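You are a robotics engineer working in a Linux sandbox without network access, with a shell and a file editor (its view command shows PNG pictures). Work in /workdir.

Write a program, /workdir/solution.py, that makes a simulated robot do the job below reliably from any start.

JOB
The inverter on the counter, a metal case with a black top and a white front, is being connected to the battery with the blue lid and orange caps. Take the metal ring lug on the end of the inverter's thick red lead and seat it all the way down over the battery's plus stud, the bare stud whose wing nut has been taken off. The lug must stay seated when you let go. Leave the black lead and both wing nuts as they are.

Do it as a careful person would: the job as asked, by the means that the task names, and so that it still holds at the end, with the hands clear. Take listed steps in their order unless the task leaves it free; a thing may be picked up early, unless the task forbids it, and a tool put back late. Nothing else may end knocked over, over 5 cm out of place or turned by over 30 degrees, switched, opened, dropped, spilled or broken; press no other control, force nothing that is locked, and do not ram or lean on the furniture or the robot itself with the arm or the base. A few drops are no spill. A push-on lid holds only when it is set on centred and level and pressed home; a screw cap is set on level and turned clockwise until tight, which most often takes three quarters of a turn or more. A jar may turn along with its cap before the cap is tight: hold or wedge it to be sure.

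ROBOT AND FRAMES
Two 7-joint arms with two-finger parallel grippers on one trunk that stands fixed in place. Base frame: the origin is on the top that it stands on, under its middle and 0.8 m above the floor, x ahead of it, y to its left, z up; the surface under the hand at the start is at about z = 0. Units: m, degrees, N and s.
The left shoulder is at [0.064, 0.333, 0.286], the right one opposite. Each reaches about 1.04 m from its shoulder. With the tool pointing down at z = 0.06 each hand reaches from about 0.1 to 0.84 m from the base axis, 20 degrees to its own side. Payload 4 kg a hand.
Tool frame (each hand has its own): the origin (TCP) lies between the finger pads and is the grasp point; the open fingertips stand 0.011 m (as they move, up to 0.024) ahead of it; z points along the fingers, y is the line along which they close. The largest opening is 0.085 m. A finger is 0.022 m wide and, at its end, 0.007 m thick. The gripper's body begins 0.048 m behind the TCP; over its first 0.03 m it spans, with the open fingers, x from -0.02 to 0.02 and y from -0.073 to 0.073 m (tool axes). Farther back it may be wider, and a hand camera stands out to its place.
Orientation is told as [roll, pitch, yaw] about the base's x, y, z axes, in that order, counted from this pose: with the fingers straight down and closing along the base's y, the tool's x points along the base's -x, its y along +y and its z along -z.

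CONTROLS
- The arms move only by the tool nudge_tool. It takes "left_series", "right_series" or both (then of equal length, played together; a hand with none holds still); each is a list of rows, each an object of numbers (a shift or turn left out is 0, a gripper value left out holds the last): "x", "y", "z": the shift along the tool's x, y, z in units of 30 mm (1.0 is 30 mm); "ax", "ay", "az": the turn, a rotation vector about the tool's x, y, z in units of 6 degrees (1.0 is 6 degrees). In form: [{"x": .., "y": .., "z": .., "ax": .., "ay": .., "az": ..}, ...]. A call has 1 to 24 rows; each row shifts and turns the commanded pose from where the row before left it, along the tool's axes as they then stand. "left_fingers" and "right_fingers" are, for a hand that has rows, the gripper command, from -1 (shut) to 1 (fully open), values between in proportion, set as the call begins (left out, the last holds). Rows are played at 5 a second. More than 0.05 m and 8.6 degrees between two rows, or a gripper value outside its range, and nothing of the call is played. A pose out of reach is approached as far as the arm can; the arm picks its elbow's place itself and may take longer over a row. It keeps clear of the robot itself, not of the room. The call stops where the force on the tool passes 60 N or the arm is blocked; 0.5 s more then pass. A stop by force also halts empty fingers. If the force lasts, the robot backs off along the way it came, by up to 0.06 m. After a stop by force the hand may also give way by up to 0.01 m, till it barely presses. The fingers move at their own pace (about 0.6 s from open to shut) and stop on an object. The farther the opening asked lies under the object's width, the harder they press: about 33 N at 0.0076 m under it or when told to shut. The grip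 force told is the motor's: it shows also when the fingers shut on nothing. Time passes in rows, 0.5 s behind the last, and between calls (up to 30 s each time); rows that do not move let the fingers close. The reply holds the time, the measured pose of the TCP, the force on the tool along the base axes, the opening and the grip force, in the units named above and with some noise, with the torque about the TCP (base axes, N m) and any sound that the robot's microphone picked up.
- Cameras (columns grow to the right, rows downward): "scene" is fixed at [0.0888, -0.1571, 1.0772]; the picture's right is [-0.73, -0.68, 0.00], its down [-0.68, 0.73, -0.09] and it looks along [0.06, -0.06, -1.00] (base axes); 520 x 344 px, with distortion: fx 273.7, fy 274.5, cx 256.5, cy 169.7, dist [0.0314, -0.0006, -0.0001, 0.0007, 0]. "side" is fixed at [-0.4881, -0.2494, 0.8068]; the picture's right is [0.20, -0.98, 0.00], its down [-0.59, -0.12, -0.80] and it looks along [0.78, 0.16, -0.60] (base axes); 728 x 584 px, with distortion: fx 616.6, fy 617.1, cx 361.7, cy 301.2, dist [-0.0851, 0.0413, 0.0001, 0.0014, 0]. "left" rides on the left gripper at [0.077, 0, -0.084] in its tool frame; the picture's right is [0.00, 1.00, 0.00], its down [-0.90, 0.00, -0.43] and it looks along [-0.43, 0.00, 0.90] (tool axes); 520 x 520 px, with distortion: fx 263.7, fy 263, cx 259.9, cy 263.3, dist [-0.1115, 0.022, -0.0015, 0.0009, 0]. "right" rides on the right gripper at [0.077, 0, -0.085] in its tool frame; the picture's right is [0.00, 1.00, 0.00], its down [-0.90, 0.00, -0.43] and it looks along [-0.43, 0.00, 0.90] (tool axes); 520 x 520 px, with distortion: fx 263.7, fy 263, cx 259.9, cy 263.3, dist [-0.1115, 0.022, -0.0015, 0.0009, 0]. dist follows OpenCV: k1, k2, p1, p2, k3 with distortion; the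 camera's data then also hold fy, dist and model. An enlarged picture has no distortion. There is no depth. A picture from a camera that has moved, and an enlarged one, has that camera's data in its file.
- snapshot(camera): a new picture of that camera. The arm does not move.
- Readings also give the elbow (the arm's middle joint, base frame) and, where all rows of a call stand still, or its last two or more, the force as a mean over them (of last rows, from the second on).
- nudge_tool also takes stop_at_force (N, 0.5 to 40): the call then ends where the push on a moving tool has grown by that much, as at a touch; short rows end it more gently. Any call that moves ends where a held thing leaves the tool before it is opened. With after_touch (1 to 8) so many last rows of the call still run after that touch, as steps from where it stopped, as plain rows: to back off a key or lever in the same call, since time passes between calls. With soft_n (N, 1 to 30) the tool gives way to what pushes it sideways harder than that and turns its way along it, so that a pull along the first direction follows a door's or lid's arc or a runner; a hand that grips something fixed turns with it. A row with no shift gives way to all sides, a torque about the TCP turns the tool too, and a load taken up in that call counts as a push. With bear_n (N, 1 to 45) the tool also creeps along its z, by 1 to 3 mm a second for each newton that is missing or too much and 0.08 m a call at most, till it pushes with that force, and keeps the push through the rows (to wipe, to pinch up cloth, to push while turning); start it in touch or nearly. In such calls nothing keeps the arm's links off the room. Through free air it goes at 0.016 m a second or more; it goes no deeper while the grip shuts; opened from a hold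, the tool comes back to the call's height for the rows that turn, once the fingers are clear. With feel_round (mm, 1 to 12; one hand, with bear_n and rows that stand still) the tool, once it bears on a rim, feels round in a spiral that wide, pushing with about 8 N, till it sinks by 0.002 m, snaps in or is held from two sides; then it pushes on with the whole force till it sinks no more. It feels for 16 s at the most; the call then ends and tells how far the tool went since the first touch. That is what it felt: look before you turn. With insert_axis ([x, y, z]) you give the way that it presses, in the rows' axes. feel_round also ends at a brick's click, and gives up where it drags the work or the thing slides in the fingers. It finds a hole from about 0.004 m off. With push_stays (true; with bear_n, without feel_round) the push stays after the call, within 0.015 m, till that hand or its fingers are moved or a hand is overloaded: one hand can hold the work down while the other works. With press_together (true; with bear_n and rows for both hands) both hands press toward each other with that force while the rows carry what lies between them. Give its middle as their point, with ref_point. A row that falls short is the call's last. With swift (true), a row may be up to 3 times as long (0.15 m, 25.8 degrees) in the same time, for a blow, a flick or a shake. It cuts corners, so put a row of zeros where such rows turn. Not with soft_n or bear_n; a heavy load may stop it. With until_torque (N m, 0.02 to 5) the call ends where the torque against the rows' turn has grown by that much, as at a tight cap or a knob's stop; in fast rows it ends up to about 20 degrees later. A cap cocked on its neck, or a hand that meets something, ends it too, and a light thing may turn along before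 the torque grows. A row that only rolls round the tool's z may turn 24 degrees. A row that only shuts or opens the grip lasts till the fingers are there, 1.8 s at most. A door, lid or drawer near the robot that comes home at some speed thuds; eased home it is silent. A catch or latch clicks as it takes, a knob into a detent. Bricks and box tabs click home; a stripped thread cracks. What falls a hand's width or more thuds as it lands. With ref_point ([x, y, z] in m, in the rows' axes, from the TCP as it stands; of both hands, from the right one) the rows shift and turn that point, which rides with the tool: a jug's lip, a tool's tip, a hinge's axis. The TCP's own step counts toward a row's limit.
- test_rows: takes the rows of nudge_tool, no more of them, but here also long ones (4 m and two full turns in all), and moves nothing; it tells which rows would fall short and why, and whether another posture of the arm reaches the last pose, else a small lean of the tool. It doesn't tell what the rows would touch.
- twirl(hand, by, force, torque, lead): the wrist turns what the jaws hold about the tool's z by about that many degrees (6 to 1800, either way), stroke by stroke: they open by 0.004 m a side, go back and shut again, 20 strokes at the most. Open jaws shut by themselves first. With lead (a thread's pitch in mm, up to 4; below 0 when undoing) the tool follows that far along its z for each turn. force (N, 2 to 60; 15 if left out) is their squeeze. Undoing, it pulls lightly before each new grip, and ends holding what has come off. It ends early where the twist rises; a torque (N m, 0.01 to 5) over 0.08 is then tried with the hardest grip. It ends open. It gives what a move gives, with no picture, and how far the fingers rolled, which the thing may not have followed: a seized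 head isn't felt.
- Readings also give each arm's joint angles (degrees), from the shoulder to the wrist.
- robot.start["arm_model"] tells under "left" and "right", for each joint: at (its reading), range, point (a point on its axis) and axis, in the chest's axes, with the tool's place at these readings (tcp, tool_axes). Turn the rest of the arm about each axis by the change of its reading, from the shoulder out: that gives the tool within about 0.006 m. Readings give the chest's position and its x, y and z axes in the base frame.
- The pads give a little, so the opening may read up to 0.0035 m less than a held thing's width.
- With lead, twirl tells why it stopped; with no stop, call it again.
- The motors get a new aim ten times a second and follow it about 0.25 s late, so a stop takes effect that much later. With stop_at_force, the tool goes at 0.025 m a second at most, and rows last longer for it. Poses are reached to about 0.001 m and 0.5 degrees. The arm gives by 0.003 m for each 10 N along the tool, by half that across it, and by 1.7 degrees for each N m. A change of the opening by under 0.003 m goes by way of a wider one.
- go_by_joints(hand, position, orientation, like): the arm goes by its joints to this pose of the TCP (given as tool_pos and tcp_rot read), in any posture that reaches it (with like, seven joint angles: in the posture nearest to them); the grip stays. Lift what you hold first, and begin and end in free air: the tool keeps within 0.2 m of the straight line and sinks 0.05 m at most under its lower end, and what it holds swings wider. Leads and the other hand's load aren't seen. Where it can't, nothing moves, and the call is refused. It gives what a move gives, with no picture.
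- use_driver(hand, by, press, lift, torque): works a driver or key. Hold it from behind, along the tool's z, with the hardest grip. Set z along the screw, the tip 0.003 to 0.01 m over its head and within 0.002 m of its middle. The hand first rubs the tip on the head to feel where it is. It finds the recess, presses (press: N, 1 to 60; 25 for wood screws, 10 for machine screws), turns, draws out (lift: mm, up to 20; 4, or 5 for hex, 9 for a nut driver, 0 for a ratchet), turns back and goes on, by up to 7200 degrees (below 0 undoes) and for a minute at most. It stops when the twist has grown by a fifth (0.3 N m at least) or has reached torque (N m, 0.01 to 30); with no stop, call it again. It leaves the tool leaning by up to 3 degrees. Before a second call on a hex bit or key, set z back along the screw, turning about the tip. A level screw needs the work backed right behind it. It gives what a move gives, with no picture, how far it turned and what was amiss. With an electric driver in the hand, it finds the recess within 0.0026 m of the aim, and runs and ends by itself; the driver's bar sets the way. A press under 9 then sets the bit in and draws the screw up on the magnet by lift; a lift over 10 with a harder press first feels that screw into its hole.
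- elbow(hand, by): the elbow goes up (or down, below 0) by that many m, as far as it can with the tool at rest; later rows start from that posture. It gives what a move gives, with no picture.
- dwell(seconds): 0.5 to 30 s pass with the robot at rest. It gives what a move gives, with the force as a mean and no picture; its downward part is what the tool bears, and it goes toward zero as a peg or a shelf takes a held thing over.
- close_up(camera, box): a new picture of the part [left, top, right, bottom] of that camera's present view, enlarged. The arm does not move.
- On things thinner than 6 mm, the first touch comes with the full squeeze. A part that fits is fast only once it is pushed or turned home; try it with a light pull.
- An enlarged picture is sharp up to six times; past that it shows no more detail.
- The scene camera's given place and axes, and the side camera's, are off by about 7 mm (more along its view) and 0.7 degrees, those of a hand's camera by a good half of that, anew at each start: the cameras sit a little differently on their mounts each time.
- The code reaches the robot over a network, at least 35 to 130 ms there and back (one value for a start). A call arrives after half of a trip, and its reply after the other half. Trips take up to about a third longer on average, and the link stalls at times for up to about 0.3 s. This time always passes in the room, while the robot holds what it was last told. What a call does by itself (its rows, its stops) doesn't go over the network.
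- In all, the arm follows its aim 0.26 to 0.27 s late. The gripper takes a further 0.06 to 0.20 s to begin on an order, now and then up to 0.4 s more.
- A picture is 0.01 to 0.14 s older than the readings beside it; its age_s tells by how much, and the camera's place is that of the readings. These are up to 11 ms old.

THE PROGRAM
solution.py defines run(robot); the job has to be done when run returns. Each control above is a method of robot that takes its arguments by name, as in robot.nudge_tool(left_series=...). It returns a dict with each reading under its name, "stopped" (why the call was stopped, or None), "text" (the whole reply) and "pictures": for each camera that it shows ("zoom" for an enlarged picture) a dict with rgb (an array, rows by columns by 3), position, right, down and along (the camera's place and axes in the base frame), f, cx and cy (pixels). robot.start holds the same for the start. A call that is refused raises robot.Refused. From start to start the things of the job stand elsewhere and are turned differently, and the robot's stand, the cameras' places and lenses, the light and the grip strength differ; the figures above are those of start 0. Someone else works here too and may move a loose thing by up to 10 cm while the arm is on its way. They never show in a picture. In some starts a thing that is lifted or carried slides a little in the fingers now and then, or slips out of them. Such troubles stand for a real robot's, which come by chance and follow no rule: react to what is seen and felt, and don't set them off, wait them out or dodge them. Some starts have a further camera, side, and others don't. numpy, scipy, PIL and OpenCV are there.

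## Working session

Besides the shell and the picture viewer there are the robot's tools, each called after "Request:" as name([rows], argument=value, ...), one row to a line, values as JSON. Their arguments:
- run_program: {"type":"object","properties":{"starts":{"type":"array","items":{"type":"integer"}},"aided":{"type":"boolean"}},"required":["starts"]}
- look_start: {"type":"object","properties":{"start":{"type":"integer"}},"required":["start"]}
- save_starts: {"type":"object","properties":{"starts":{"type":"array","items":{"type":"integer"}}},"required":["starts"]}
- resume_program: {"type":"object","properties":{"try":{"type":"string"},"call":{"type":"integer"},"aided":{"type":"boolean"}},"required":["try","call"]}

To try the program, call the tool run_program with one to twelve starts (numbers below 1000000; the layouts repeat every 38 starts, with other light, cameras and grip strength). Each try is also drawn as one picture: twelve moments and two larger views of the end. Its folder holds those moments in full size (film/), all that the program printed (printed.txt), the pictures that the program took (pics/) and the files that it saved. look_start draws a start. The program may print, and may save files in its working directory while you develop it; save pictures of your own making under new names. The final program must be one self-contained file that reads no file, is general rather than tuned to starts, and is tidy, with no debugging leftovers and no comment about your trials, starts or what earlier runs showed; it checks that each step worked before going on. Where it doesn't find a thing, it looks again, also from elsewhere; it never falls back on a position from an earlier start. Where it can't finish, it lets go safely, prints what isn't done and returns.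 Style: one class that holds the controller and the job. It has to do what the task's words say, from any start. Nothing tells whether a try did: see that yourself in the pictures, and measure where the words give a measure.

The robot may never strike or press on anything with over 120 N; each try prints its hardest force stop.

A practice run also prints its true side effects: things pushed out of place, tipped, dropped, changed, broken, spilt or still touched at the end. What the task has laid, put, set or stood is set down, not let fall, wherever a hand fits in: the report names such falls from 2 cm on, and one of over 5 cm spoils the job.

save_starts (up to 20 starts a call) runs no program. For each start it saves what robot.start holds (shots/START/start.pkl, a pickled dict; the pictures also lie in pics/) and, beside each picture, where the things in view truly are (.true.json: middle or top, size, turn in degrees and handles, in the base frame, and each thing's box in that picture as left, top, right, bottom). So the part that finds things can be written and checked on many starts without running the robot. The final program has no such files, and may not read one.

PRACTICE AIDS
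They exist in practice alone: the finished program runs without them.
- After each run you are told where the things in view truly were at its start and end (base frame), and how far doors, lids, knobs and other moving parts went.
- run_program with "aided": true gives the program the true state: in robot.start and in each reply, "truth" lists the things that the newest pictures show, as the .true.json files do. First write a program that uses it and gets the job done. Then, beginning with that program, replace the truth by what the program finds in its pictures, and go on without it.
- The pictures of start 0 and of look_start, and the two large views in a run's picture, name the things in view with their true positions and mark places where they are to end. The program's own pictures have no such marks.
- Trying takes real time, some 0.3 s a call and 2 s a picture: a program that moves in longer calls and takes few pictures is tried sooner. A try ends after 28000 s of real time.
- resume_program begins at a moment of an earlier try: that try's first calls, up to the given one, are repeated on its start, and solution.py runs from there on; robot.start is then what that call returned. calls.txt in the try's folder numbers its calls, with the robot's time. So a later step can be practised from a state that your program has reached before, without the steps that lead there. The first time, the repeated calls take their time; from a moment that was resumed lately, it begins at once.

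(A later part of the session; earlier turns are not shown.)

```bash
cd /workdir; sed -n 480,1000p dev/main.py
```

```text
        for spot in spots:
            hand = self.hover(spot, TRAVEL + 0.03)
            self.grip(hand, 0.085)
            wide = self.look(hand)
            found = [(pose, score) for z in (0.003, INVERTER_TOP + 0.003, LID_TOP + 0.008)
                     for pose, score in self.lug_candidates(wide, z) if abs(self.floor(pose[:3]) - z) < 0.03]
            self.note("candidates", found, 0)
            for pose, _ in sorted(found, key=lambda f: -f[1])[:2]:
                if all(np.linalg.norm(pose[:3] - other[:3]) > 0.02 for other in tried):
                    lug, score = self.inspect(pose)
                    self.note("lug", lug, score)
                    if score > 0.42:
                        return lug
                    tried.append(pose)
        raise Setback("the red lug was not found")

    def inspect(self, guess, hand=None):
        """Measures a likely lug in two enlarged pictures taken side by side."""
        middle = guess[:3] + self.axes(guess) @ SLEEVE / 2
        hand = self.hover(middle, max(TRAVEL, guess[2] + 0.14), hand)
        above, views = self.pose(hand), []
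        for side in (-1, 1):
            self.move(hand, above + np.r_[side * 0.035 * self.direction(above[3] + 90), 0, 0, 0])
            views.append(self.look(hand, middle, 0.07))
        lug, _ = self.fit(lambda poses: np.mean([self.lug_likeness(view, poses) for view in views], 0),
                          guess + [0, 0, 0.008, 0, 0, 0], [0.015, 0.015, 0.016, 25, 1, 1])
        return self.fit_lug(views, lug, [0.003, 0.003, 0.008, 10, 25, 25])

    # ---------------------------------------------------------------- planning

    def obstacles(self):
        """Upright blocks with rounded corners: place and heading, half sizes, rounding and top."""
        def block(thing, u, v, *rest):
            return (np.r_[self.point_on(thing, u, v)[:2], thing[2]], *rest)

        return [block(self.inverter, -0.004, 0, (0.14, 0.157), 0, INVERTER_TOP + 0.003),
                block(self.inverter, 0.165, -0.08, (0.03, 0.04), 0, 0.115),
                block(self.battery, 0, 0, (0.136, 0.086), 0, LID_TOP),
                block(self.battery, 0.04, 0, (0.055, 0.042), 0.0165, CAP_TOP),
                block(self.battery, *MINUS, (0, 0), 0.02, 0.24),
                (np.zeros(3), (0, 0), 0.06, 0.11), (np.zeros(3), (0, 0), 0.02, 1)] + [
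                    (shoulder * [1, 1, 0], (0, 0), 0.048, 0.34) for shoulder in SHOULDER.values()]

    def floor(self, place):
        """The height of what a thing at this place lies on."""
        return max([top for top, gap in self.gaps(place) if gap < 0.003], default=0)

    def gaps(self, points):
        for thing, half, rounding, top in self.obstacles():
            local = (points - self.point_on(thing, 0, 0)) @ self.axes([0, 0, 0, thing[2], 0, 0])
            yield top, np.linalg.norm(np.maximum(abs(local[..., :2]) - half, 0), axis=-1) - rounding

    def clearance(self, poses):
        """How far the hand keeps from the room at each pose; its fingertips may rest on a top."""
        balls = self.placed(poses, HAND_BALLS[:, :3] @ FINGERS_DOWN)
        lift = np.where(HAND_BALLS[:, 2] > 0, 0.02, 0)
        gaps = [np.hypot(np.maximum(gap, 0), np.maximum(balls[..., 2] + lift - top, 0))
                for top, gap in self.gaps(balls)]
        return (np.min(gaps, 0) - HAND_BALLS[:, 3]).min(1)

    def strain(self, hand, poses):
        """How near each pose is to the ends of the arm's and the wrist's range; 1 is at an end."""
        wrist = self.wrist(poses)
        stretch, twist = np.linalg.norm(wrist - SHOULDER[hand], axis=1), poses[:, 3] - self.azimuth(hand, wrist)
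        return np.max([0 * twist, (0.3 - stretch) / 0.05, (stretch - 0.68) / 0.05, (abs(twist) - 130) / 68], 0)

    def lead_needed(self, places):
        return np.linalg.norm(places - self.point_on(self.inverter, *LEAD_EXIT), axis=-1)

    def relative(self, pose, lug):
        """The lug's pose as seen from a hand's."""
        return self.as_pose((lug[:3] - pose[:3]) @ self.axes(pose), self.axes(pose).T @ self.axes(lug), 0)

    def holding_pose(self, lug, hold, near):
        """The hand's pose that puts the held lug at the pose `lug`; `hold` is the lug in the hand."""
        axes = self.axes(lug) @ self.axes(hold).T
        return self.as_pose(lug[:3] - axes @ hold[:3], axes, near)

    def route(self, grasp, hold, heading, turn):
        """Poses from the grasp up, over to where the lead is slack, and on to just short of the stud."""
        exit_point = self.point_on(self.inverter, *LEAD_EXIT)
        way = (self.stud - exit_point) * [1, 1, 0]
        short = self.holding_pose(np.r_[self.stud + [0, 0, 0.012] - 0.05 * self.direction(heading + turn),
                                        heading + turn, 0, 0], hold, grasp[3] + turn)
        slack = short + [0, 0, 0.016, 0, 0, 0]
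        slack[:3] -= way * max(0, 1 - 0.33 / np.linalg.norm(way))
        free, top = grasp + [0, 0, 0.03, 0, 0, 0], np.r_[grasp[:2], slack[2], grasp[3:]]
        for _ in range(12):
            if self.lead_needed(top[:3] - [0, 0, 0.02]) > LEAD_LENGTH - 0.105:
                top[:2] += 0.08 * (self.point_on(self.inverter, *LEAD_BEND) - top[:3])[:2]
        return np.array([grasp, free, top, slack, short])

    def grasps(self, lug, hands):
        """Ways to pick the lug up and bring it to the stud, the easiest first."""
        sleeve = lug[:3] + self.axes(lug) @ SLEEVE
        exit_point = self.point_on(self.inverter, *LEAD_EXIT)
        run = self.bearing(self.stud - exit_point)
        wound = self.wrap(lug[3] - self.bearing(sleeve - exit_point)) + self.wrap(self.bearing(sleeve - exit_point) - run)
        spare = LEAD_LENGTH - self.lead_needed(self.stud - [0, 0, 0.015])
        bends = [bend for bend in (0, -15, 15, -30, 30, -45, 45, -60, 60) if abs(bend) < 16 + 750 * max(spare, 0)]
        natural = np.clip(wound / 4, min(bends) / 2, max(bends) / 2)
        shapes = []
        for flip, skew, pitch, roll in itertools.product(
                (0, 180), (0, -15, 15, -30, 30, -45, 45), (0, -10, 10, -20, 20, -30, 30), (0, -6, 6, -12, 12)):
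            grasp = np.r_[0, 0, 0, lug[3] + skew + flip, pitch, roll]
            tips = self.axes(grasp)
            sink = FINGERTIP - (SLEEVE_RADIUS - 0.011 * abs(tips[2, 0]) - 0.012 * abs(tips[2, 1])) / tips[2, 2]
            middle = np.array([np.clip(0.00025 * pitch, -0.006, 0.006), 0, 0])
            middle[2] = -sink - middle[0] * tips[2, 0] / tips[2, 2]
            grasp[:3] = sleeve - tips @ middle
            cost = (skew / 25) ** 2 + (pitch / 17) ** 2 + (roll / 5) ** 2 + flip / 180 * (2 + max(pitch, 0) / 6)
            shapes.append((cost, grasp, lug[3] + skew, skew))
        room = self.clearance(np.array([shape[1] for shape in shapes]))
        plans = []
        for (cost, grasp, heading, skew), gap in sorted(zip(shapes, room), key=lambda s: s[0][0]):
            if gap < 0.004 or (len(plans) > 30 and cost > sorted(plan.cost for plan in plans)[30]):
                continue
            held = np.r_[sleeve, heading, 0, 0]
            held[:3] -= self.axes(held) @ SLEEVE
            hold = self.relative(grasp, held)
            for hand, way in itertools.product(hands, (0, -360)):
                start = grasp.copy()
                centred = self.azimuth(hand, self.wrist(grasp))
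                start[3] = centred + (grasp[3] - centred) % 360 + way
                if self.strain(hand, start[None])[0] > 1:
                    continue
                options = []
                for bend, loop in itertools.product(bends, (0, -360, 360)):
                    turn = bend + loop - wound - skew
                    if abs(turn) < 270:
                        route = self.route(start, hold, heading, turn)
                        poses = np.vstack([np.linspace(a, b, 6) for a, b in zip(route, route[1:])])
                        strain = self.strain(hand, poses).max()
                        if strain < 1:
                            strain = max(strain, self.strain(hand, route[-1:] + [0, 0, 0, 0, 10, 0])[0])
                            options.append((cost + ((bend - natural) / 40) ** 2 + abs(loop) / 150 + strain ** 2, turn, poses))
                if options:
                    total, turn, poses = min(options, key=lambda option: option[0])
                    gap = self.clearance(poses).min()
                    if gap > 0.004:
                        plans.append(SimpleNamespace(cost=total + 4 * self.ramp(gap, 0.022, 0.004) ** 2, hand=hand, gap=gap,
                                                     grasp=start, hold=hold, heading=heading, turn=turn, skew=skew))
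        return sorted(plans, key=lambda plan: plan.cost)

    def can_follow(self, hand, poses):
        """Asks the robot whether the hand could pass through these poses."""
        poses, rows = [self.pose(hand), *poses], []
        for start, goal in zip(poses, poses[1:]):
            parts = np.linspace(start, goal, int(abs(goal - start)[3] / 60) + 2)
            for a, b in zip(parts, parts[1:]):
                back = self.tool_axes(a).T
                turn = Rotation.from_matrix(back @ self.tool_axes(b)).as_rotvec(degrees=True) / 6
                rows.append(dict(zip(("x", "y", "z", "ax", "ay", "az"), [*(back @ (b - a)[:3] / 0.03).tolist(), *turn.tolist()])))
        reply = self.call("test_rows", **{hand + "_series": rows})
        if reply.get(hand + " hand would fall short"): self.note("test", reply["text"], 0)
        return not reply.get(hand + " hand would fall short")

    # ---------------------------------------------------------------- the job

    def plan_grasp(self, lug):
        """Chooses a hand, measures the lug with that hand's camera and picks a grasp that the arm can follow."""
        for hand in dict.fromkeys(plan.hand for plan in self.grasps(lug, SHOULDER)):
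            self.calibrate(hand)
            lug, score = self.inspect(lug, hand)
            self.note("lug", lug, score)
            if score < 0.4:
                raise Setback("the lug is no longer where it was")
            self.make_room(hand, [lug, self.stud, (lug[:3] + self.stud) / 2])
            for plan in self.grasps(lug, [hand])[:20]:
                route = self.route(plan.grasp, plan.hold, plan.heading, plan.turn)
                if self.can_follow(hand, [route[2], route[1], *route]):
                    self.note("plan", vars(plan), 0)
                    return plan, lug
        raise Setback("there is no room to grasp the lug")

    def pick_up(self, plan, lug):
        """Grasps the lug by its sleeve, moving up towards the ring where the lead is in the way."""
        hand = plan.hand
        self.travel(hand, self.route(plan.grasp, plan.hold, plan.heading, plan.turn)[2])
        self.grip(hand, 0.022 + 0.025 * np.tan(np.radians(abs(plan.skew))))
        self.move(hand, plan.grasp + [0, 0, 0.06, 0, 0, 0], stop_at_force=12)
        view = self.look(hand, lug[:3] + self.axes(lug) @ SLEEVE / 2, 0.045)
        seen, _ = self.fit(lambda poses: self.lug_likeness(view, poses), lug, [0.012, 0.012, 0.0002, 15, 1, 1])
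        seen, score = self.fit_lug([view], seen, [0.003, 0.003, 0.0005, 8, 8, 15])
        self.note("close lug", seen, score)
        if score < 0.35:
            raise Setback("the lug is no longer where it was")
        sleeve = seen[:3] + self.axes(seen) @ SLEEVE
        plan.grasp[:2] += (sleeve - lug[:3] - self.axes(lug) @ SLEEVE)[:2]
        for ahead in (0, 0.006, 0.011):
            grasp = plan.grasp + np.r_[ahead * self.direction(seen[3]), 0, 0, 0]
            self.move(hand, grasp + [0, 0, 0.05, 0, 0, 0], within=0.001)
            self.sink(hand, grasp + [0, 0, 0.008, 0, 0, 0], 3, 0.014)
            if self.pose(hand)[2] < grasp[2] + 0.011 and self.feel(hand, grasp - [0, 0, 0.007, 0, 0, 0], 4):
                self.play(hand, self.rows(self.pose(hand), self.shifted(hand, [0, 0, 0.0005]), 1))
            self.note("landed", [ahead, self.pose(hand) - grasp], 0)
            if self.pose(hand)[2] < grasp[2] + 0.0015:
                break
        if self.pose(hand)[2] > grasp[2] + 0.005:
            raise Setback("the fingers do not get down beside the lug's sleeve")
        self.grip(hand, 0)
        self.note("grasped", [self.pose(hand), self.state[hand + "_finger_gap"], self.state[hand + "_finger_force"]], 0)
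        if not self.holding(hand):
            raise Setback("the fingers did not close on the lug's sleeve")
        plan.grasp = self.pose(hand)
        self.trail = [plan.grasp]
        across = self.axes(plan.grasp)[:, 1]
        held = np.r_[sleeve - across * ((sleeve - plan.grasp[:3]) @ across), plan.heading, seen[4], 0]
        held[:3] -= self.axes(held) @ SLEEVE
        plan.hold = self.relative(plan.grasp, held)

    def carry(self, plan):
        for pose in self.route(plan.grasp, plan.hold, plan.heading, plan.turn)[1:]:
            self.move(plan.hand, pose, step=0.005, stop_at_force=14)
            self.trail.append(pose)
            self.note("carry", [self.pose(plan.hand), self.state[plan.hand + "_ft_force"]], 0)
            if not self.holding(plan.hand):
                raise Setback("the lug slipped out of the fingers")

    def held_lug(self, hand, hold, top=None):
        """Measures how the lug has slid and turned in the hand; `top` is the ring's height where touch told it."""
        pose = self.pose(hand)
        guess = self.as_pose(pose[:3] + self.axes(pose) @ hold[:3], self.axes(pose) @ self.axes(hold), 0)
        view = self.look(hand, guess[:3], 0.03)
        width = 0.012 if hold[0] < 0 else 1

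        def moved(changes):
            poses = guess + changes
            poses[:, :3] = guess[:3] + self.axes(guess) @ SLEEVE + np.einsum(
                "nij,nj->ni", self.axes(poses), changes[:, :3] - SLEEVE)
            return poses

        def score(changes, probes):
            poses = moved(changes)
            doubt = np.log1p((changes / [0.004, 0.002, 0.002, 4, 12, 12]) ** 2).sum(1)
            if top is not None:
                doubt = doubt / 3 + ((poses[:, 2] - top) / 0.0004) ** 2
            return self.ring_outline(view, poses, probes, width) - 0.015 * doubt

        for spread in ([0.005, 0.002, 0.003, 1, 10, 20], [0.012, 0.003, 0.006, 1, 40, 45]):
            change, _ = self.fit(lambda changes: score(changes, (0.0006, 0.0015)), np.zeros(6), spread)
            change, best = self.fit(lambda changes: score(changes, (0.00015, 0.0004)), change,
                                    [0.003, 0.002, 0.003, 1, 6, 10])
            self.note("held", moved(change[None])[0], np.r_[best, change[:3] * 1000, change[3:]])
            if best > 0.42:
                return self.relative(pose, moved(change[None])[0])
        raise Setback("the ring is not seen in the hand")

    def hooked(self, hand, heading):
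        """Tells by a light pull to the side whether the stud is in the ring."""
        pose = self.pose(hand)
        met = self.feel(hand, self.shifted(hand, 0.006 * self.direction(heading + 90)), 4, 0.001)
        self.note("hooked", [met, self.pose(hand) - pose], 0)
        self.play(hand, self.rows(self.pose(hand), pose, 0.002))
        return met

    def ring_at(self, plan, height, lean=(3, 0), aside=0):
        """The hand's pose with the ring round the stud's axis at this height, leaning more if the arm needs it."""
        lug = np.r_[np.r_[self.stud[:2], height + RING_THICKNESS] + aside, plan.heading + plan.turn, lean]
        extra = np.arange(-16, 17, 2)
        poses = np.array([self.holding_pose(lug + [0, 0, 0, 0, pitch, 0], plan.hold, self.pose(plan.hand)[3])
                          for pitch in extra])
        return poses[np.argmin(np.maximum(self.strain(plan.hand, poses), 0.85) + 0.025 * abs(extra))]

    def bear(self, hand, force, **options):
        down = self.tool_axes(self.pose(hand)).T @ [0, 0, -1]
        self.play(hand, [{}] * 14, bear_n=force, insert_axis=down.tolist(), **options)

    def thread(self, plan):
        """Lowers the ring over the stud, feeling round for it where the ring lands on its tip."""
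        hand, heading = plan.hand, plan.heading + plan.turn
        plan.hold = self.held_lug(hand, plan.hold)
        self.move(hand, self.ring_at(plan, STUD_TOP + 0.012, aside=-0.05 * self.direction(heading)),
                  step=0.005, stop_at_force=14)
        stud = self.spot_stud(self.look(hand, self.stud, 0.025), self.stud, 0.012, True)
        if np.linalg.norm(stud - self.stud) > 0.0015:
            self.stud = stud
        self.trail.append(self.ring_at(plan, STUD_TOP + 0.012))
        self.move(hand, self.trail[-1], step=0.005, within=0.0015, stop_at_force=14)
        self.note("over", [self.pose(hand) - self.trail[-1], self.state[hand + "_ft_force"]], 0)

        def depth():
            return self.ring_at(plan, STUD_TOP)[2] - self.pose(hand)[2]

        for tries in range(5):
            plan.hold = self.held_lug(hand, plan.hold)
            self.move(hand, self.ring_at(plan, STUD_TOP + 0.008), step=0.004, within=0.0015)
            met = self.sink(hand, self.ring_at(plan, STUD_TOP - 0.011), 3.5)
            self.note("down", [met, self.pose(hand) - self.ring_at(plan, STUD_TOP), self.state[hand + "_ft_force"]], 0)
            if met and depth() < 0.005:
                if tries:
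                    self.bear(hand, 6, feel_round=3)
                    self.note("felt", [self.state["text"][:0], self.state["stopped"], self.pose(hand) - self.ring_at(plan, STUD_TOP)], 0)
                else:
                    plan.hold = self.held_lug(hand, plan.hold, STUD_TOP + RING_THICKNESS)
            if depth() > 0.005 and (self.snapped or self.hooked(hand, heading)):
                self.threaded = True
                return
            self.move(hand, self.shifted(hand, [0, 0, max(depth(), 0) + 0.006]), step=0.004)
        raise Setback("the ring did not go over the stud")

    def snap_on(self, plan):
        """Pushes the ring down on the post, rocking it till it snaps home, and tries it with a light pull."""
        hand = plan.hand
        for lean in ((3, 0), (9, 0), (5, 8), (5, -8), (-3, 0)):
            if not self.snapped:
                self.play(hand, self.rows(self.pose(hand), self.ring_at(plan, POST_TOP + 0.003, lean), 0.003) + [{}])
                self.bear(hand, 12)
                self.note("pushed", [lean, self.pose(hand) - self.ring_at(plan, POST_TOP, lean), self.state[hand + "_ft_force"], self.snapped], 0)
        for rise in [0.003] + [0.001] * 6:
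            if self.snapped and self.state[hand + "_ft_force"][2] > -6:
                self.play(hand, self.rows(self.pose(hand), self.shifted(hand, [0, 0, rise]), 0.001) + [{}] * 2)
        self.note("pulled", [plan.heading + plan.turn, self.state[hand + "_ft_force"], self.snapped], 0)
        return self.snapped

    def swivel(self, plan, turn):
        """Turns the threaded lug about the stud, and tells whether the arm and the lead allow it."""
        hand = plan.hand
        for step in np.linspace(plan.turn, turn, int(abs(turn - plan.turn) / 7) + 2)[1:]:
            before, plan.turn = plan.turn, step
            goal = self.ring_at(plan, POST_TOP + 0.003)
            if self.strain(hand, goal[None])[0] > 1 or self.clearance(goal[None])[0] < 0.004 \
                    or self.play(hand, self.rows(self.pose(hand), goal, 0.003) + [{}]) \
                    or abs(self.state[hand + "_ft_torque"][2]) > 0.8:
                self.note("no swivel", [step, self.strain(hand, goal[None]), self.clearance(goal[None]), self.state[hand + "_ft_torque"]], 0)
                plan.turn = before
                return False
        return True

    def fasten(self, plan):
        """Presses the ring home and lets go. Till it holds, the lug is turned, first back to how it lay."""
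        hand, first, back = plan.hand, plan.turn, -1 if plan.turn > 0 else 1
        held = self.snap_on(plan)
        for side, steps in ((back, 6), (-back, 3)):
            for step in range(1, steps + 1):
                if held or not self.holding(hand) or not self.swivel(plan, first + side * step * 20):
                    break
                held = self.snap_on(plan)
        if not held:
            self.bear(hand, 4)
        self.grip(hand, 0.016)
        self.grip(hand, 0.035)
        self.play(hand, self.rows(self.pose(hand), self.shifted(hand, [0, 0, 0.04]), 0.004))

    def lug_on_stud(self, hand):
        """The pose of a lug whose ring is on the stud, seen from two sides, or None."""
        self.grip(hand, 0.06)
        views = []
        for twist in (-45, 45):
            self.travel(hand, self.upright(hand, self.stud, TRAVEL - 0.01, twist))
            views.append(self.look(hand, self.stud - [0, 0, 0.012], 0.055))
        middle = np.r_[self.stud[:2], POST_TOP + 0.009, 0, 0, 0]
        lug, _ = self.fit(lambda poses: np.mean([self.lug_likeness(view, poses) for view in views], 0),
                          middle, [0.001, 0.001, 0.007, 180, 30, 1])
        lug, score = self.fit_lug(views, np.r_[middle[:3], lug[3], 0, 0], [0.002, 0.002, 0.008, 12, 35, 35])
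        self.note("on stud", lug, score)
        return lug if score > 0.34 else None

    def press_home(self, hand, heading):
        """Presses the ring down with a fingertip on either side of the stud; tells whether it lay under them."""
        above = self.upright(hand, self.stud, STUD_TOP + FINGERTIP + 0.015, 0)
        above[3] += (heading - above[3] + 90) % 180 - 90
        self.travel(hand, above)
        self.grip(hand, 0.0115)
        self.sink(hand, above - [0, 0, 0.021, 0, 0, 0], 8, 0.004)
        self.feel(hand, np.r_[above[:2], POST_TOP + FINGERTIP - 0.004, above[3:]], 20, 0.001)
        height = self.pose(hand)[2] - FINGERTIP - POST_TOP
        self.note("pressed", [height, self.pose(hand) - above, self.state[hand + "_ft_force"], self.snapped], 0)
        self.play(hand, self.rows(self.pose(hand), self.shifted(hand, [0, 0, 0.001]), 0.001))
        self.grip(hand, 0.028)
        self.play(hand, self.rows(self.pose(hand), above, 0.006))
        return height > RING_THICKNESS / 2

    def seat(self, hand):
        """Presses the ring home, on its high side, till it stays flat on the post with the hand away."""
        misses = 0
        for turn in (0, 0, 45, -45, 90, None):
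            lug = self.lug_on_stud(hand)
            if misses > (lug is not None):
                self.threaded = False
                raise Setback("the ring came off the stud")
            normal = np.array([1, 0, 0]) if lug is None else self.axes(lug)[:, 2]
            flat = lug is not None and lug[2] + RING_RADIUS * np.hypot(*normal[:2]) < POST_TOP + 0.0065
            if self.snapped and flat:
                return
            if turn is not None:
                misses = 0 if self.press_home(hand, self.bearing(normal) + 90 + turn) else misses + 1
        raise Setback("the ring does not stay down on the post")

    def slide(self, slant):
        """The battery's poses under a push at the stud's corner, slanted from its length by this angle."""
        path = [self.battery]
        lever = -CORNER[1] * np.cos(np.radians(slant)) - CORNER[0] * np.sin(np.radians(slant))
        while self.lead_lacking(path[-1]) > 0:
            pose = path[-1] + 0.001 * np.r_[self.direction(path[-1][2] - slant)[:2], np.degrees(lever / 0.0125)]
            moved = pose - self.battery_home
            if np.linalg.norm(moved[:2]) > MAX_SHIFT or abs(self.wrap(moved[2])) > MAX_TURN \
                    or self.lead_lacking(pose) > self.lead_lacking(path[-1]):
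                break
            path.append(pose)
        return path

    def lead_lacking(self, battery):
        return self.lead_needed(self.point_on(battery, *PLUS, POST_TOP)) - LEAD_LENGTH

    def bring_battery_closer(self):
        """Where the lead is too short for the stud, eases the battery a little towards the inverter."""
        for _ in range(5):
            slant = min((0, 10, 20, 30), key=lambda slant: max(self.lead_lacking(self.slide(slant)[-1]), 0.008) + slant / 5000)
            path = self.slide(slant)
            self.note("lacking", [self.lead_lacking(self.battery), self.lead_lacking(path[-1]), slant, len(path), self.battery - self.battery_home], 0)
            if len(path) < 5:
                return
            path = path[:max(12, int(0.65 * len(path)))]
            starts = [(hand, self.upright(hand, self.point_on(self.battery, CORNER[0] - 0.03, CORNER[1]), LID_TOP + 0.002, 0))
                      for hand in SHOULDER]
            for _, pose in starts:
                pose[3] += (self.battery[2] - pose[3] + 90) % 180 - 90
            hand, start = min(starts, key=lambda start: self.strain(start[0], start[1][None])[0])
            self.make_room(hand, [start, self.battery])
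            self.travel(hand, start + [0, 0, 0.08, 0, 0, 0])
            self.grip(hand, 0)
            self.move(hand, start, stop_at_force=8)
            if not self.feel(hand, self.shifted(hand, 0.035 * self.direction(self.battery[2])), 4):
                raise Setback("the battery is no longer where it was")
            touch = self.pose(hand)
            way = self.point_on(path[-1], *CORNER) - self.point_on(path[0], *CORNER)
            for _ in range(12):
                left = way - (self.pose(hand) - touch)[:3]
                self.note("  push", [left, self.state[hand + "_ft_force"]], 0)
                if left @ way < 0.002 * np.linalg.norm(way) or np.linalg.norm(self.state[hand + "_ft_force"]) > 45:
                    break
                goal = self.shifted(hand, left * min(1, 0.02 / np.linalg.norm(left)))
                if self.play(hand, self.rows(self.pose(hand), goal, 0.002)):
                    break
            self.play(hand, self.rows(self.pose(hand), self.shifted(hand, -0.03 * self.direction(path[-1][2])), 0.01))
            self.find_battery()

    def note(self, *what):
        pass

    def let_go(self):
        """Sets a held lug down where it was picked up, and raises the hands out of the work."""
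        for hand in SHOULDER:
            if self.trail and self.holding(hand):
                for pose in self.trail[:0:-1]:
                    self.play(hand, self.rows(self.pose(hand), pose, 0.012))
                self.feel(hand, self.trail[0], 5)
            if self.state[hand + "_finger_force"] > 5:
                self.grip(hand, max(0.022, self.state[hand + "_finger_gap"] + 0.008))
            if self.pose(hand)[2] < TRAVEL - 0.02:
                self.play(hand, self.rows(self.pose(hand), np.r_[self.pose(hand)[:2], TRAVEL, self.pose(hand)[3:]], 0.02))
        self.trail = []

    def attempt(self):
        if not self.threaded:
            self.find_battery()
            if self.inverter is None:
                self.battery_home = self.battery
                self.inverter = self.locate("inverter", self.inverter_pattern, 0.26, INVERTER_TOP)
            self.bring_battery_closer()
            plan, lug = self.plan_grasp(self.find_lug())
            self.hand = plan.hand
            self.pick_up(plan, lug)
            self.carry(plan)
            self.thread(plan)
            self.fasten(plan)
        self.seat(self.hand)

    def run(self):
        for _ in range(5):
            try:
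                self.attempt()
                print("Done: the red lug is seated on the plus stud.")
                return
            except (Setback, self.robot.Refused) as setback:
                reason = setback
                self.note("SETBACK", str(setback), 0)
                self.let_go()
        print(f"Not done: the red lug is not seated on the plus stud, as {reason}.")


def run(robot):
    LugJob(robot).run()
```

Request:
resume_program(try="043_start13", call=84, aided=true)

```text
start 13: the program ran to its end; ended at 227 s after 26 calls; force stops 0; side effects: bench lug pos is still touched; picture: runs/046_start13/film.png
truly, at the start (base frame, m): shut inverter's red lug middle [0.138, -0.004, 0.006], turned 117.0 degrees; blue test battery middle [0.32, -0.29, 0.117], turned -90.0 degrees; orange vent cap of cell 5 middle [0.278, -0.33, 0.212], turned -90.0 degrees; orange vent cap of cell 6 middle [0.278, -0.385, 0.212], turned -90.0 degrees; orange vent cap of cell 2 middle [0.362, -0.33, 0.212], turned -90.0 degrees; orange vent cap of cell 3 middle [0.362, -0.385, 0.212], turned -90.0 degrees; orange vent cap of cell 4 middle [0.278, -0.275, 0.212], turned -90.0 degrees; orange vent cap of cell 1 middle [0.362, -0.275, 0.212], turned -90.0 degrees; black wing nut middle [0.37, -0.192, 0.229], turned -90.0 degrees; shut inverter's cover screw middle [0.21, 0.05, 0.146], turned -90.0 degrees; shut inverter's cover middle [0.325, 0.18, 0.088], turned -90.0 degrees; shut inverter fuse cap middle [0.479, 0.08, 0.083], turned -90.0 degrees; shut inverter charge rate switch middle [0.171, 0.09, 0.109], turned to -11.0 degrees (shut -11.0, open 11.0); lid middle [0.68, -0.15, 0.209], turned -90.0 degrees; third left small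 parts cabinet drawer middle [0.663, -0.555, 0.422], slid to 0.0 (shut 0.0, open 0.125); bottom left small parts cabinet drawer middle [0.663, -0.555, 0.349], slid to 0.0 (shut 0.0, open 0.125)
truly, at the end (base frame, m): shut inverter's red lug middle [0.279, -0.176, 0.222], turned -117.0 degrees; blue test battery middle [0.32, -0.29, 0.117], turned -90.0 degrees; black wing nut middle [0.37, -0.192, 0.229], turned -90.0 degrees; orange vent cap of cell 4 middle [0.278, -0.275, 0.212], turned -90.0 degrees; orange vent cap of cell 1 middle [0.362, -0.275, 0.212], turned -90.0 degrees; orange vent cap of cell 5 middle [0.278, -0.33, 0.212], turned -90.0 degrees; orange vent cap of cell 2 middle [0.362, -0.33, 0.212], turned -90.0 degrees; orange vent cap of cell 6 middle [0.278, -0.385, 0.212], turned -90.0 degrees; orange vent cap of cell 3 middle [0.362, -0.385, 0.212], turned -90.0 degrees; shut inverter's cover screw middle [0.21, 0.05, 0.146], turned -90.0 degrees; shut inverter's black lug middle [0.209, -0.115, 0.005], turned -175.0 degrees; shut inverter's red lead middle [0.4, 0.014, 0.093]; red wing nut middle [0.15, -0.3, 0.01], turned 180.0 degrees; shut inverter charge rate switch middle [0.171, 0.09, 0.109], turned to -11.0 degrees (shut -11.0, open 11.0); measuring jug middle [0.51, -0.33, 0.073], turned -90.0 degrees; shut inverter fuse cap middle [0.479, 0.08, 0.083], turned -90.0 degrees
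truly, parts that move: shut inverter charge rate switch turns from -11 (shut) to 11 (open) degrees: -11 at the start, -11 to -11 on the way, -11 at the end; third left small parts cabinet drawer slides from 0 (shut) to 125 (open) mm: 0 at the start, 0 to 0 on the way, 0 at the end; bottom left small parts cabinet drawer slides from 0 (shut) to 125 (open) mm: 0 at the start, 0 to 0 on the way, 0 at the end; shut inverter power switch turns from -11 (shut) to 11 (open) degrees: -11 at the start, -11 to -11 on the way, -11 at the end; multimeter dial turns from 0 (shut) to 90 (open) degrees: 0 at the start, 0 to 0 on the way, 0 at the end; knee drawer slides from 0 (shut) to 360 (open) mm: 0 at the start, 0 to 0 on the way, 0 at the end
-135 (0.221, -137.0, 0) _8.5 S14.9 z-9.2 [-9.2 -6.  14.9][ 0.25  0.22 -0.26] S9.8 S4.0 S1.1 S0.1 _-0.9
-115 (0.222, -117.0, 2) S7.2 z-8.9 [-7.9 -4.2  7.2][ 0.1   0.02 -0.16] S8.1 S3.9 S0.4 S0.0 S-2.4 S-3.0 S-5.3 S-8.0
```

```bash
cd /workdir; cat dev/exp9.py dev/res.py dev/wrap.py dev/mk.sh; cat dev/an.py
```

```text
def run(robot):
    hand=HAND; job=resume(robot,START,HEAD,hand)
    p0=job.pose(hand); ring=np.array(RING)
    def truth():
        job.robot.snapshot(camera=hand); l=job.robot.truth.get("shut inverter's red lug"); return l and (l['centre'][2],l['yaw'],l['tilt'])
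    def about(shift,rv,n=1,**o):
        p=job.pose(hand); A=job.tool_axes(p)
        s=A.T@np.array(shift)/0.03/n; r=A.T@np.array(rv)/6/n
        job.play(hand,[dict(zip(('x','y','z','ax','ay','az'),[*s.tolist(),*r.tolist()]))]*n+[{}]*3,ref_point=(A.T@(ring-p[:3])).tolist(),**o)
    out=[]
    def tick(): out.append(f"{'S' if job.snapped else '_'}{job.state[hand+'_mean force'][2]:.1f}")
    def load():
        r=job.state; A0=job.axes([0,0,0,job.pose(hand)[3],0,0])
        F=np.array(r[hand+'_mean force']); T=r[hand+'_ft_torque']+np.cross(job.pose(hand)[:3]-ring,F)
        out.append(f"z{(job.pose(hand)[2]-p0[2])*1000:.1f} {(F@A0).round(1)}{(T@A0).round(2)}")
    for h in HEADS:
        out.clear()
        pitch=0
        if isinstance(h,tuple): h,pitch=h
        d=h-job.pose(hand)[3]
        about([0,0,p0[2]-0.002-job.pose(hand)[2]],[0,0,0],3)
        about([0,0,0],[0,0,d],int(abs(d)/3)+1)
        about([0,0,0],(p0[4]+pitch-job.pose(hand)[4])*job.direction(h+90),3)
        about([0,0,min(0,p0[2]-0.004-job.pose(hand)[2])],[0,0,0],4)
        for f in PUSH:
            job.play(hand,[{}]*15,bear_n=f); tick()
            if job.snapped: break
        load(); t=truth()
        if job.snapped:
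            for f,n in ((10,6),(5,8),(2,8),(1,6)):
                job.play(hand,[{}]*n,bear_n=f); tick()
            for f in PULL:
                if not job.snapped: break
                job.play(hand,[{}]*6,bear_n=f,insert_axis=[0,0,-1]); tick()
        print(h,t,' '.join(out),flush=True)
        if job.snapped: break
    Dev.log.close()


def resume(robot, start, heading, hand):
    spy = Spy(robot); first = pickle.load(open(f'/workdir/shots/{start}/start.pkl', 'rb'))
    spy.start = first
    job = Dev(spy); job.views = []; job.state = robot.start; job.heading[hand] = heading
    Dev.log = open('log.txt', 'w')
    return job
def tell(job, hand, what):
    job.robot.snapshot(camera=hand)
    l = job.robot.truth.get("shut inverter's red lug")
    heard = [x for x in job.state['text'].split('\n') if 'heard' in x or 'snap' in x]
    print(what, job.pose(hand), job.state[hand + '_ft_force'], job.state[hand + '_finger_gap'], job.state['stopped'], heard, l and (l['centre'], l['yaw'], l['tilt']))


# ---- development wrapper
import traceback, time, pickle
np.set_printoptions(precision=4, suppress=True, linewidth=220)
class Spy:
    def __init__(s, robot):
        s._r = robot; s.start = robot.start; s.Refused = robot.Refused; s.truth = {}; s.n = 0; s.take(robot.start)
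    def take(s, o):
        t = o.get('truth')
        if t:
            for x in (t['things'] if isinstance(t, dict) else t): s.truth[x['name']] = x
    def __getattr__(s, k):
        f = getattr(s._r, k)
        def g(**a):
            o = f(**a); s.n += 1; s.take(o)
            for x in o['text'].split('\n'):
                if x.startswith('heard'): print(f'[{s.n}]', x, file=Dev.log)
            if o.get('stopped') and 'as was asked' not in o['stopped']: print(f'[{s.n}] stopped', o['stopped'][:150], file=Dev.log)
            return o
        return g
class Dev(LugJob):
    log = None
    def note(s, name, what, score):
        t = s.robot.truth; extra = ''
        l, b = t.get("shut inverter's red lug"), t.get('blue test battery')
        if name == 'battery' and b: extra = f"err {(what[:2]-b['centre'][:2])*1000} {s.wrap(what[2]-b['yaw']):.1f}"
        if name == 'stud' and b: extra = f"err {(what[:2]-s.point_on([*b['centre'][:2],b['yaw']],*PLUS)[:2])*1000}"
        if name == 'plan': what = f"{what['hand']} cost {what['cost']:.1f} gap {what['gap']:.3f} grasp {what['grasp']} flip {what['hold'][0] < 0} skew {what['skew']} turn {what['turn']:.0f}"
        if name in ('lug', 'close lug', 'held', 'on stud') and l:
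            c = what[:3] + s.axes(what) @ [-0.0185, 0, 0.0022]
            extra = f"err {np.round((c-l['centre'])*1000,1)} {s.wrap(what[3]-l['yaw']):.1f} tilt {l['tilt']}"
        if name == 'candidates': what = ' '.join(f"{p[:4]}{sc:.2f}" for p, sc in what)
        if name == 'test': what = what.replace('\n', ' ')[:400]
        if isinstance(what, list): what = ' '.join(str(np.round(w, 4) if isinstance(w, (np.ndarray, float)) else w)[:90] for w in what)
        print(f"[{s.robot.n} {s.state['clock']}] {name}: {what} | {np.round(score, 2)} {extra}", file=s.log, flush=True)
    def look(s, hand, target=None, radius=None):
        v = super().look(hand, target, radius)
        import inspect as I
        d = dict(vars(v)); d['rgb'] = np.uint8(d['rgb'])
        s.views.append(dict(n=s.robot.n, who=I.stack()[1].function, hand=hand, view=d, target=target, pose=s.pose(hand), truth=dict(s.robot.truth),
                            inverter=s.inverter, battery=s.battery, stud=s.stud, joints=s.state[hand+'_joint angles']))
        return v
def run(robot):
    Dev.log = open('log.txt', 'w')
    job = Dev(Spy(robot)); job.views = []
    try:
        job.run()
        l = job.robot.truth.get("shut inverter's red lug")
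        job.note('END', f"snapped {job.snapped} {l and (l['centre'], l['yaw'], l['tilt'])}", 0)
    except Exception:
        traceback.print_exc(file=Dev.log); print(traceback.format_exc()[-200:])
    finally:
        pickle.dump(job.views, open('views.pkl', 'wb')); Dev.log.close()
#!/bin/sh
cd /workdir && cat dev/main.py dev/wrap.py > solution.py && python3 -c "import ast;ast.parse(open('solution.py').read())"
"""an.py run : one or two lines per try"""
import sys,glob,re
for d in sorted(glob.glob(f'/workdir/runs/{sys.argv[1]}*'),key=lambda d:int(d.split('start')[1])):
    out=[]
    for l in open(d+'/log.txt'):
        l=re.sub(r' +',' ',l.strip()).replace('[ ','['); n=l[1:].split()[0].rstrip(']') if l else ''
        m=re.search(r'plan: (\w)\w+ cost (\S+) gap (\S+) grasp \[(.*?)\] flip (\w)\w+ skew (\S+) turn (\S+)',l)
        if m: g=m[4].split(); out.append(f"PLAN {m[1]} c{m[2]} {'F' if m[5]=='T' else 'N'} sk{m[6]} p{float(g[4]):.0f} r{float(g[5]):.0f} t{m[7]}")
        elif 'SETBACK' in l: out.append(f"{n}:SETBACK "+l.split('SETBACK: ')[1][:70].replace(' | 0',''))
        elif 'END' in l: out.append(f"{n}:END "+l.split('END: ')[1].replace(' | 0',''))
        elif 'heard' in l: out.append(l.split('heard: ')[1])
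        elif '] stopped' in l: out.append(f"{n}:stop "+l.split('): ')[-1][:40])
        elif ' held:' in l:
            m=re.search(r'\| \[(\S+) .*err \[(.*?)\] \S+ tilt (\d+)',l)
            if m: out.append(f"h{m[1]}/e{max(abs(float(x)) for x in m[2].split()):.1f}/t{m[3]}")
        elif 'grasped:' in l: out.append('g'+'/'.join(l.split('] ')[-1].split()[:2]))
        elif 'landed:' in l: out.append('L%s/%.0f'%(l.split('landed: ')[1].split()[0],1000*float(l.split('[')[2].split()[2])))
        elif 'down:' in l: out.append('d%.0f'%(1000*float(l.split('[')[2].split()[2])))
        elif 'pushed:' in l:
            m=re.search(r'pushed: \((.*?)\) \[(.*?)\]',l); out.append('p(%s)%.1f'%(m[1].replace(' ',''),1000*float(m[2].split()[2])))
        elif 'pulled:' in l: out.append('@%.0f%s'%(float(l.split('pulled: ')[1].split()[0]),'HOLD' if 'True' in l else ''))
        elif 'no swivel' in l: out.append('noswivel'+l.split('no swivel:')[1][:-4])
        elif 'felt:' in l: out.append('felt%.0f'%(1000*float(l.split('[')[-1].split()[2])))
        elif 'hooked: False' in l: out.append('unhooked')
        elif 'pressed:' in l: out.append('P%.1f'%(1000*float(l.split('pressed: ')[1].split()[0])))
        elif 'on stud' in l: out.append('o'+l.split('| ')[1].split()[0])
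        elif re.search(r'\] (close )?lug:',l):
            m=re.search(r'\| (\S+) err \[(.*?)\]',l)
            if m: out.append(f"l{m[1]}/e{max(abs(float(x)) for x in m[2].split()):.0f}")
        elif 'Error' in l or 'File' in l: out.append(l[:120])
        elif 'test:' in l and (not out or out[-1]!='x'): out.append('x')
    print(d.split('/')[-1],' '.join(out))
```

```bash
cd /workdir; cat dev/tab.py dev/off.py; time python3 dev/tab.py 2>&1 | cut -c1-220
```

```text
import sys; sys.path.insert(0,'/workdir/dev')
from off import *
for s in (map(int,sys.argv[1:]) if sys.argv[1:] else range(38)):
    j,lug,l=setup(s)
    if lug is None: print(s,'no lug'); continue
    t=time.process_time(); P=j.grasps(lug,M.SHOULDER); t=time.process_time()-t
    f=lambda p: f"{p.hand[0]} c{p.cost:.1f} gap{p.gap*1000:.0f} {'F' if p.hold[0]<0 else 'N'} sk{p.skew} p{p.grasp[4]:.0f} r{p.grasp[5]:.0f} tw{p.grasp[3]-j.azimuth(p.hand,p.grasp):.0f} turn{p.turn:.0f}"
    alt=[p for p in P if (p.hold[0]<0)!=(P[0].hold[0]<0)]
    print(s,np.round(lug[:3],3),lug[3],'t',l['tilt'],'|',f(P[0]) if P else None,'|',f(alt[0]) if alt and P[0].hold[0]<0 else '', f'{t:.0f}s')
import sys,pickle,glob,time,numpy as np,cv2,importlib.util
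from types import SimpleNamespace as NS
sys.path.insert(0,'/workdir/dev')
import main as M
np.set_printoptions(precision=4, suppress=True, linewidth=220)
def job(s=0):
    r=NS(start=pickle.load(open(f'/workdir/shots/{s}/start.pkl','rb')))
    j=M.LugJob(r); return j
def views(run):
    out=pickle.load(open((glob.glob(f"/workdir/runs/{run}/views.pkl") or glob.glob(f"/workdir/runs/{run}*/views.pkl"))[0],'rb'))
    for v in out:
        v['view']=NS(**v['view']); v['view'].rgb=np.float32(v['view'].rgb)
    return out
import json
def truth(s):
    out={}
    for f in glob.glob(f'/workdir/shots/{s}/**/*.true.json',recursive=True):
        t=json.load(open(f)); t=t['things'] if isinstance(t,dict) else t
        for x in t: out[x['name']]=x
    return out
def setup(s):
    j=job(s); t=truth(s); b=t['blue test battery']; l=t.get("shut inverter's red lug")
    j.battery=j.battery_home=np.r_[b['centre'][:2],b['yaw']]; j.stud=j.point_on(j.battery,*M.PLUS,M.STUD_TOP)
    j.inverter=np.array([0.22,0.011,90.]) if s in (6,8,10,18) else np.array([0.311,0.6 if s in (26,27) else 0.18,0.])
    lug=None if l is None else np.r_[np.array(l['centre'])+0.0185*j.direction(l['yaw'])-[0,0,0.0022],l['yaw'],0,0]
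    return j,lug,l
0 [ 0.148 -0.043  0.004] 70.0 t 4 | r c1.7 gap22 N sk30 p0 r0 tw27 turn95 |  2s
1 [ 0.144 -0.169  0.003] -73.0 t 0 | r c1.2 gap40 N sk0 p-10 r0 tw-142 turn-28 |  1s
2 [ 0.157 -0.058  0.003] -56.0 t 0 | l c0.8 gap20 N sk-15 p10 r0 tw7 turn-43 |  1s
3 [ 0.159 -0.056  0.003] -67.0 t 0 | r c0.8 gap17 N sk0 p10 r0 tw-141 turn-40 |  1s
4 [ 0.371 -0.02   0.006] 120.0 t 6 | r c2.2 gap20 N sk15 p-20 r0 tw95 turn66 |  1s
5 [ 0.301 -0.036  0.005] 49.0 t 4 | r c1.1 gap23 N sk-15 p-10 r0 tw-17 turn152 |  2s
6 [ 0.446 -0.15   0.004] 180.0 t 3 | l c0.4 gap23 N sk15 p0 r0 tw-116 turn96 |  1s
7 [ 0.273 -0.087  0.003] -163.0 t 0 | l c1.2 gap14 N sk0 p-10 r0 tw-104 turn19 |  1s
8 [ 0.473 -0.14   0.003] 67.0 t 0 | r c0.4 gap22 N sk15 p0 r0 tw60 turn-96 |  1s
9 [ 0.134 -0.016  0.004] 106.0 t 3 | r c2.1 gap23 F sk0 p0 r0 tw-148 turn150 | l c2.2 gap24 N sk0 p-10 r0 tw-176 turn165 1s
10 [ 0.455 -0.142  0.003] -1.0 t 0 | r c1.6 gap19 N sk0 p20 r0 tw-28 turn-38 |  1s
11 [ 0.163 -0.053  0.003] -157.0 t 0 | l c1.5 gap14 N sk15 p10 r0 tw-72 turn13 |  1s
12 [ 0.128 -0.118  0.004] 118.0 t 2 | l c1.1 gap18 N sk0 p10 r0 tw-162 turn83 |  2s
13 [0.13  0.012 0.004] 117.0 t 3 | r c2.1 gap13 N sk-15 p-10 r0 tw27 turn99 |  1s
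14 [ 0.161 -0.053  0.003] -119.0 t 0 | l c1.4 gap24 N sk0 p20 r0 tw-47 turn-10 |  1s
15 [ 0.16  -0.056  0.003] -68.0 t 0 | r c1.0 gap16 N sk0 p10 r0 tw-142 turn-40 |  1s
16 [ 0.356 -0.096  0.005] -160.0 t 4 | l c1.8 gap23 N sk15 p-20 r0 tw-93 turn1 |  1s
17 [ 0.214 -0.045  0.003] -162.0 t 0 | l c2.9 gap22 N sk30 p20 r0 tw-69 turn-12 |  1s
18 [ 0.472 -0.143  0.003] 60.0 t 0 | l c0.1 gap20 N sk0 p0 r0 tw112 turn-69 |  1s
19 [ 0.154 -0.068  0.003] -40.0 t 0 | l c0.5 gap20 N sk-15 p0 r0 tw25 turn-59 |  1s
20 [ 0.131 -0.033  0.006] 57.0 t 16 | r c3.4 gap11 N sk-30 p0 r0 tw-52 turn159 |  3s
21 [ 0.156 -0.069  0.003] -39.0 t 0 | l c0.4 gap20 N sk0 p10 r0 tw40 turn-60 |  1s
22 [ 0.162 -0.054  0.003] -149.0 t 0 | l c1.0 gap17 N sk15 p10 r0 tw-63 turn5 |  1s
23 [ 0.265 -0.064  0.003] -115.0 t 0 | l c1.5 gap14 N sk-15 p10 r0 tw-71 turn1 |  1s
24 [ 0.381 -0.076  0.004] -57.0 t 2 | l c0.7 gap14 N sk0 p0 r0 tw-6 turn-57 |  1s
25 [ 0.152 -0.039  0.005] 48.0 t 8 | r c0.8 gap19 N sk-15 p0 r0 tw-42 turn153 |  2s
26 [0.159 0.344 0.003] -63.0 t 0 | l c12.2 gap12 N sk30 p30 r-12 tw-58 turn-84 |  0s
27 [0.139 0.371 0.004] 127.0 t 2 | l c10.6 gap10 N sk45 p-30 r6 tw-197 turn85 |  0s
28 [ 0.391 -0.067  0.004] -35.0 t 2 | r c3.1 gap7 N sk0 p10 r0 tw-78 turn-66 |  0s
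29 [ 0.297 -0.06   0.003] 164.0 t 0 | l c0.2 gap19 N sk0 p0 r0 tw-140 turn52 |  1s
30 [ 0.123 -0.031  0.005] 89.0 t 10 | r c0.7 gap23 N sk15 p0 r0 tw27 turn82 |  2s
31 [ 0.151 -0.041  0.004] 73.0 t 3 | r c1.8 gap21 N sk30 p0 r0 tw31 turn98 |  2s
32 [0.084 0.01  0.003] -126.0 t 0 | None |  0s
33 [ 0.155 -0.064  0.003] -47.0 t 0 | l c0.7 gap17 N sk-15 p0 r0 tw17 turn-52 |  1s
34 [ 0.176 -0.064  0.005] 64.0 t 12 | r c3.1 gap21 F sk15 p-10 r0 tw-168 turn174 | r c5.1 gap15 N sk30 p0 r0 tw27 turn-201 2s
35 [ 0.158 -0.072  0.003] -27.0 t 0 | l c0.1 gap20 N sk0 p0 r0 tw53 turn-72 |  1s
36 [ 0.309 -0.157  0.014] -125.0 t 5 | l c12.5 gap4 F sk15 p20 r-6 tw130 turn-19 |  0s
37 [ 0.211 -0.123  0.003] 61.0 t 0 | None |  2s
real	0m45.110s
user	0m44.500s
sys	0m0.256s
```

```bash
cd /workdir; ls runs | tr '\n' ' '; for r in runs/03[3-9]_* runs/04[0-6]_*; do if grep -q ' z-\?[0-9]' $r/printed.txt 2>/dev/null; then echo == $r; cut -c1-170 $r/printed.txt | head -14; fi; done
```

```text
003_start0 004_start0 005_start22 006_start22 007_start11 007_start14 007_start17 007_start22 008_start0 008_start28 008_start3 009_start3 010_start3 011_start3 012_start3 013_start2 014_start2 015_start0 015_start15 015_start3 016_start0 017_start0 018_start0 018_start2 018_start4 018_start5 018_start6 018_start7 019_start2 020_start5 021_start0 021_start2 021_start4 021_start5 021_start7 022_start2 023_start10 023_start12 023_start13 023_start16 023_start17 023_start20 023_start24 023_start29 023_start30 023_start8 024_start12 025_start30 026_start30 027_start30 028_start30 029_start30 030_start30 031_start29 032_start29 033_start30 034_start30 035_start29 036_start10 036_start13 036_start67 036_start68 036_start7 037_start0 037_start2 037_start5 038_start30 039_start30 040_start5 041_start2 042_start30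 043_start0 043_start10 043_start12 043_start13 043_start20 043_start30 044_start11 044_start12 044_start14 044_start16 044_start18 044_start19 044_start20 044_start8 045_start12 046_start13 == runs/042_start30
135 (0.222, 135.0, 0) _9.3 _15.7 _22.5 z-6.0 [-1.4  4.8 22.5][ 0.17  0.38 -0.07]
135 (0.222, 135.0, 2) S9.9 z-5.3 [-0.8  2.9  9.9][0.06 0.04 0.01] S10.2 S5.3 _1.7 _0.8
120 (0.222, 120.0, 0) S8.7 z-5.8 [-2.7  0.9  8.7][0.06 0.1  0.2 ] S9.2 _5.4 _2.2 _0.8
105 (0.222, 106.0, 0) S8.5 z-5.4 [-1.8 -0.7  8.5][0.03 0.07 0.52] S9.8 S5.3 S1.8 S1.7 S-1.6 S-3.3 S-4.1 S-6.8 S-10.1
== runs/045_start12
-120 (0.221, -120.0, 0) S9.8 z-6.7 [ 0.1 -2.1  9.8][0.08 0.65 0.07] S10.5 S5.8 S3.1 S1.0 _0.2
-95 (0.221, -95.0, 0) S10.2 z-6.8 [-1.  -0.5 10.2][ 0.06  0.12 -0.14] S10.3 S5.8 S2.9 S1.1 S-1.2 S-2.3 S-3.9 S-6.8
== runs/046_start13
-135 (0.221, -137.0, 0) _8.5 S14.9 z-9.2 [-9.2 -6.  14.9][ 0.25  0.22 -0.26] S9.8 S4.0 S1.1 S0.1 _-0.9
-115 (0.222, -117.0, 2) S7.2 z-8.9 [-7.9 -4.2  7.2][ 0.1   0.02 -0.16] S8.1 S3.9 S0.4 S0.0 S-2.4 S-3.0 S-5.3 S-8.0
```

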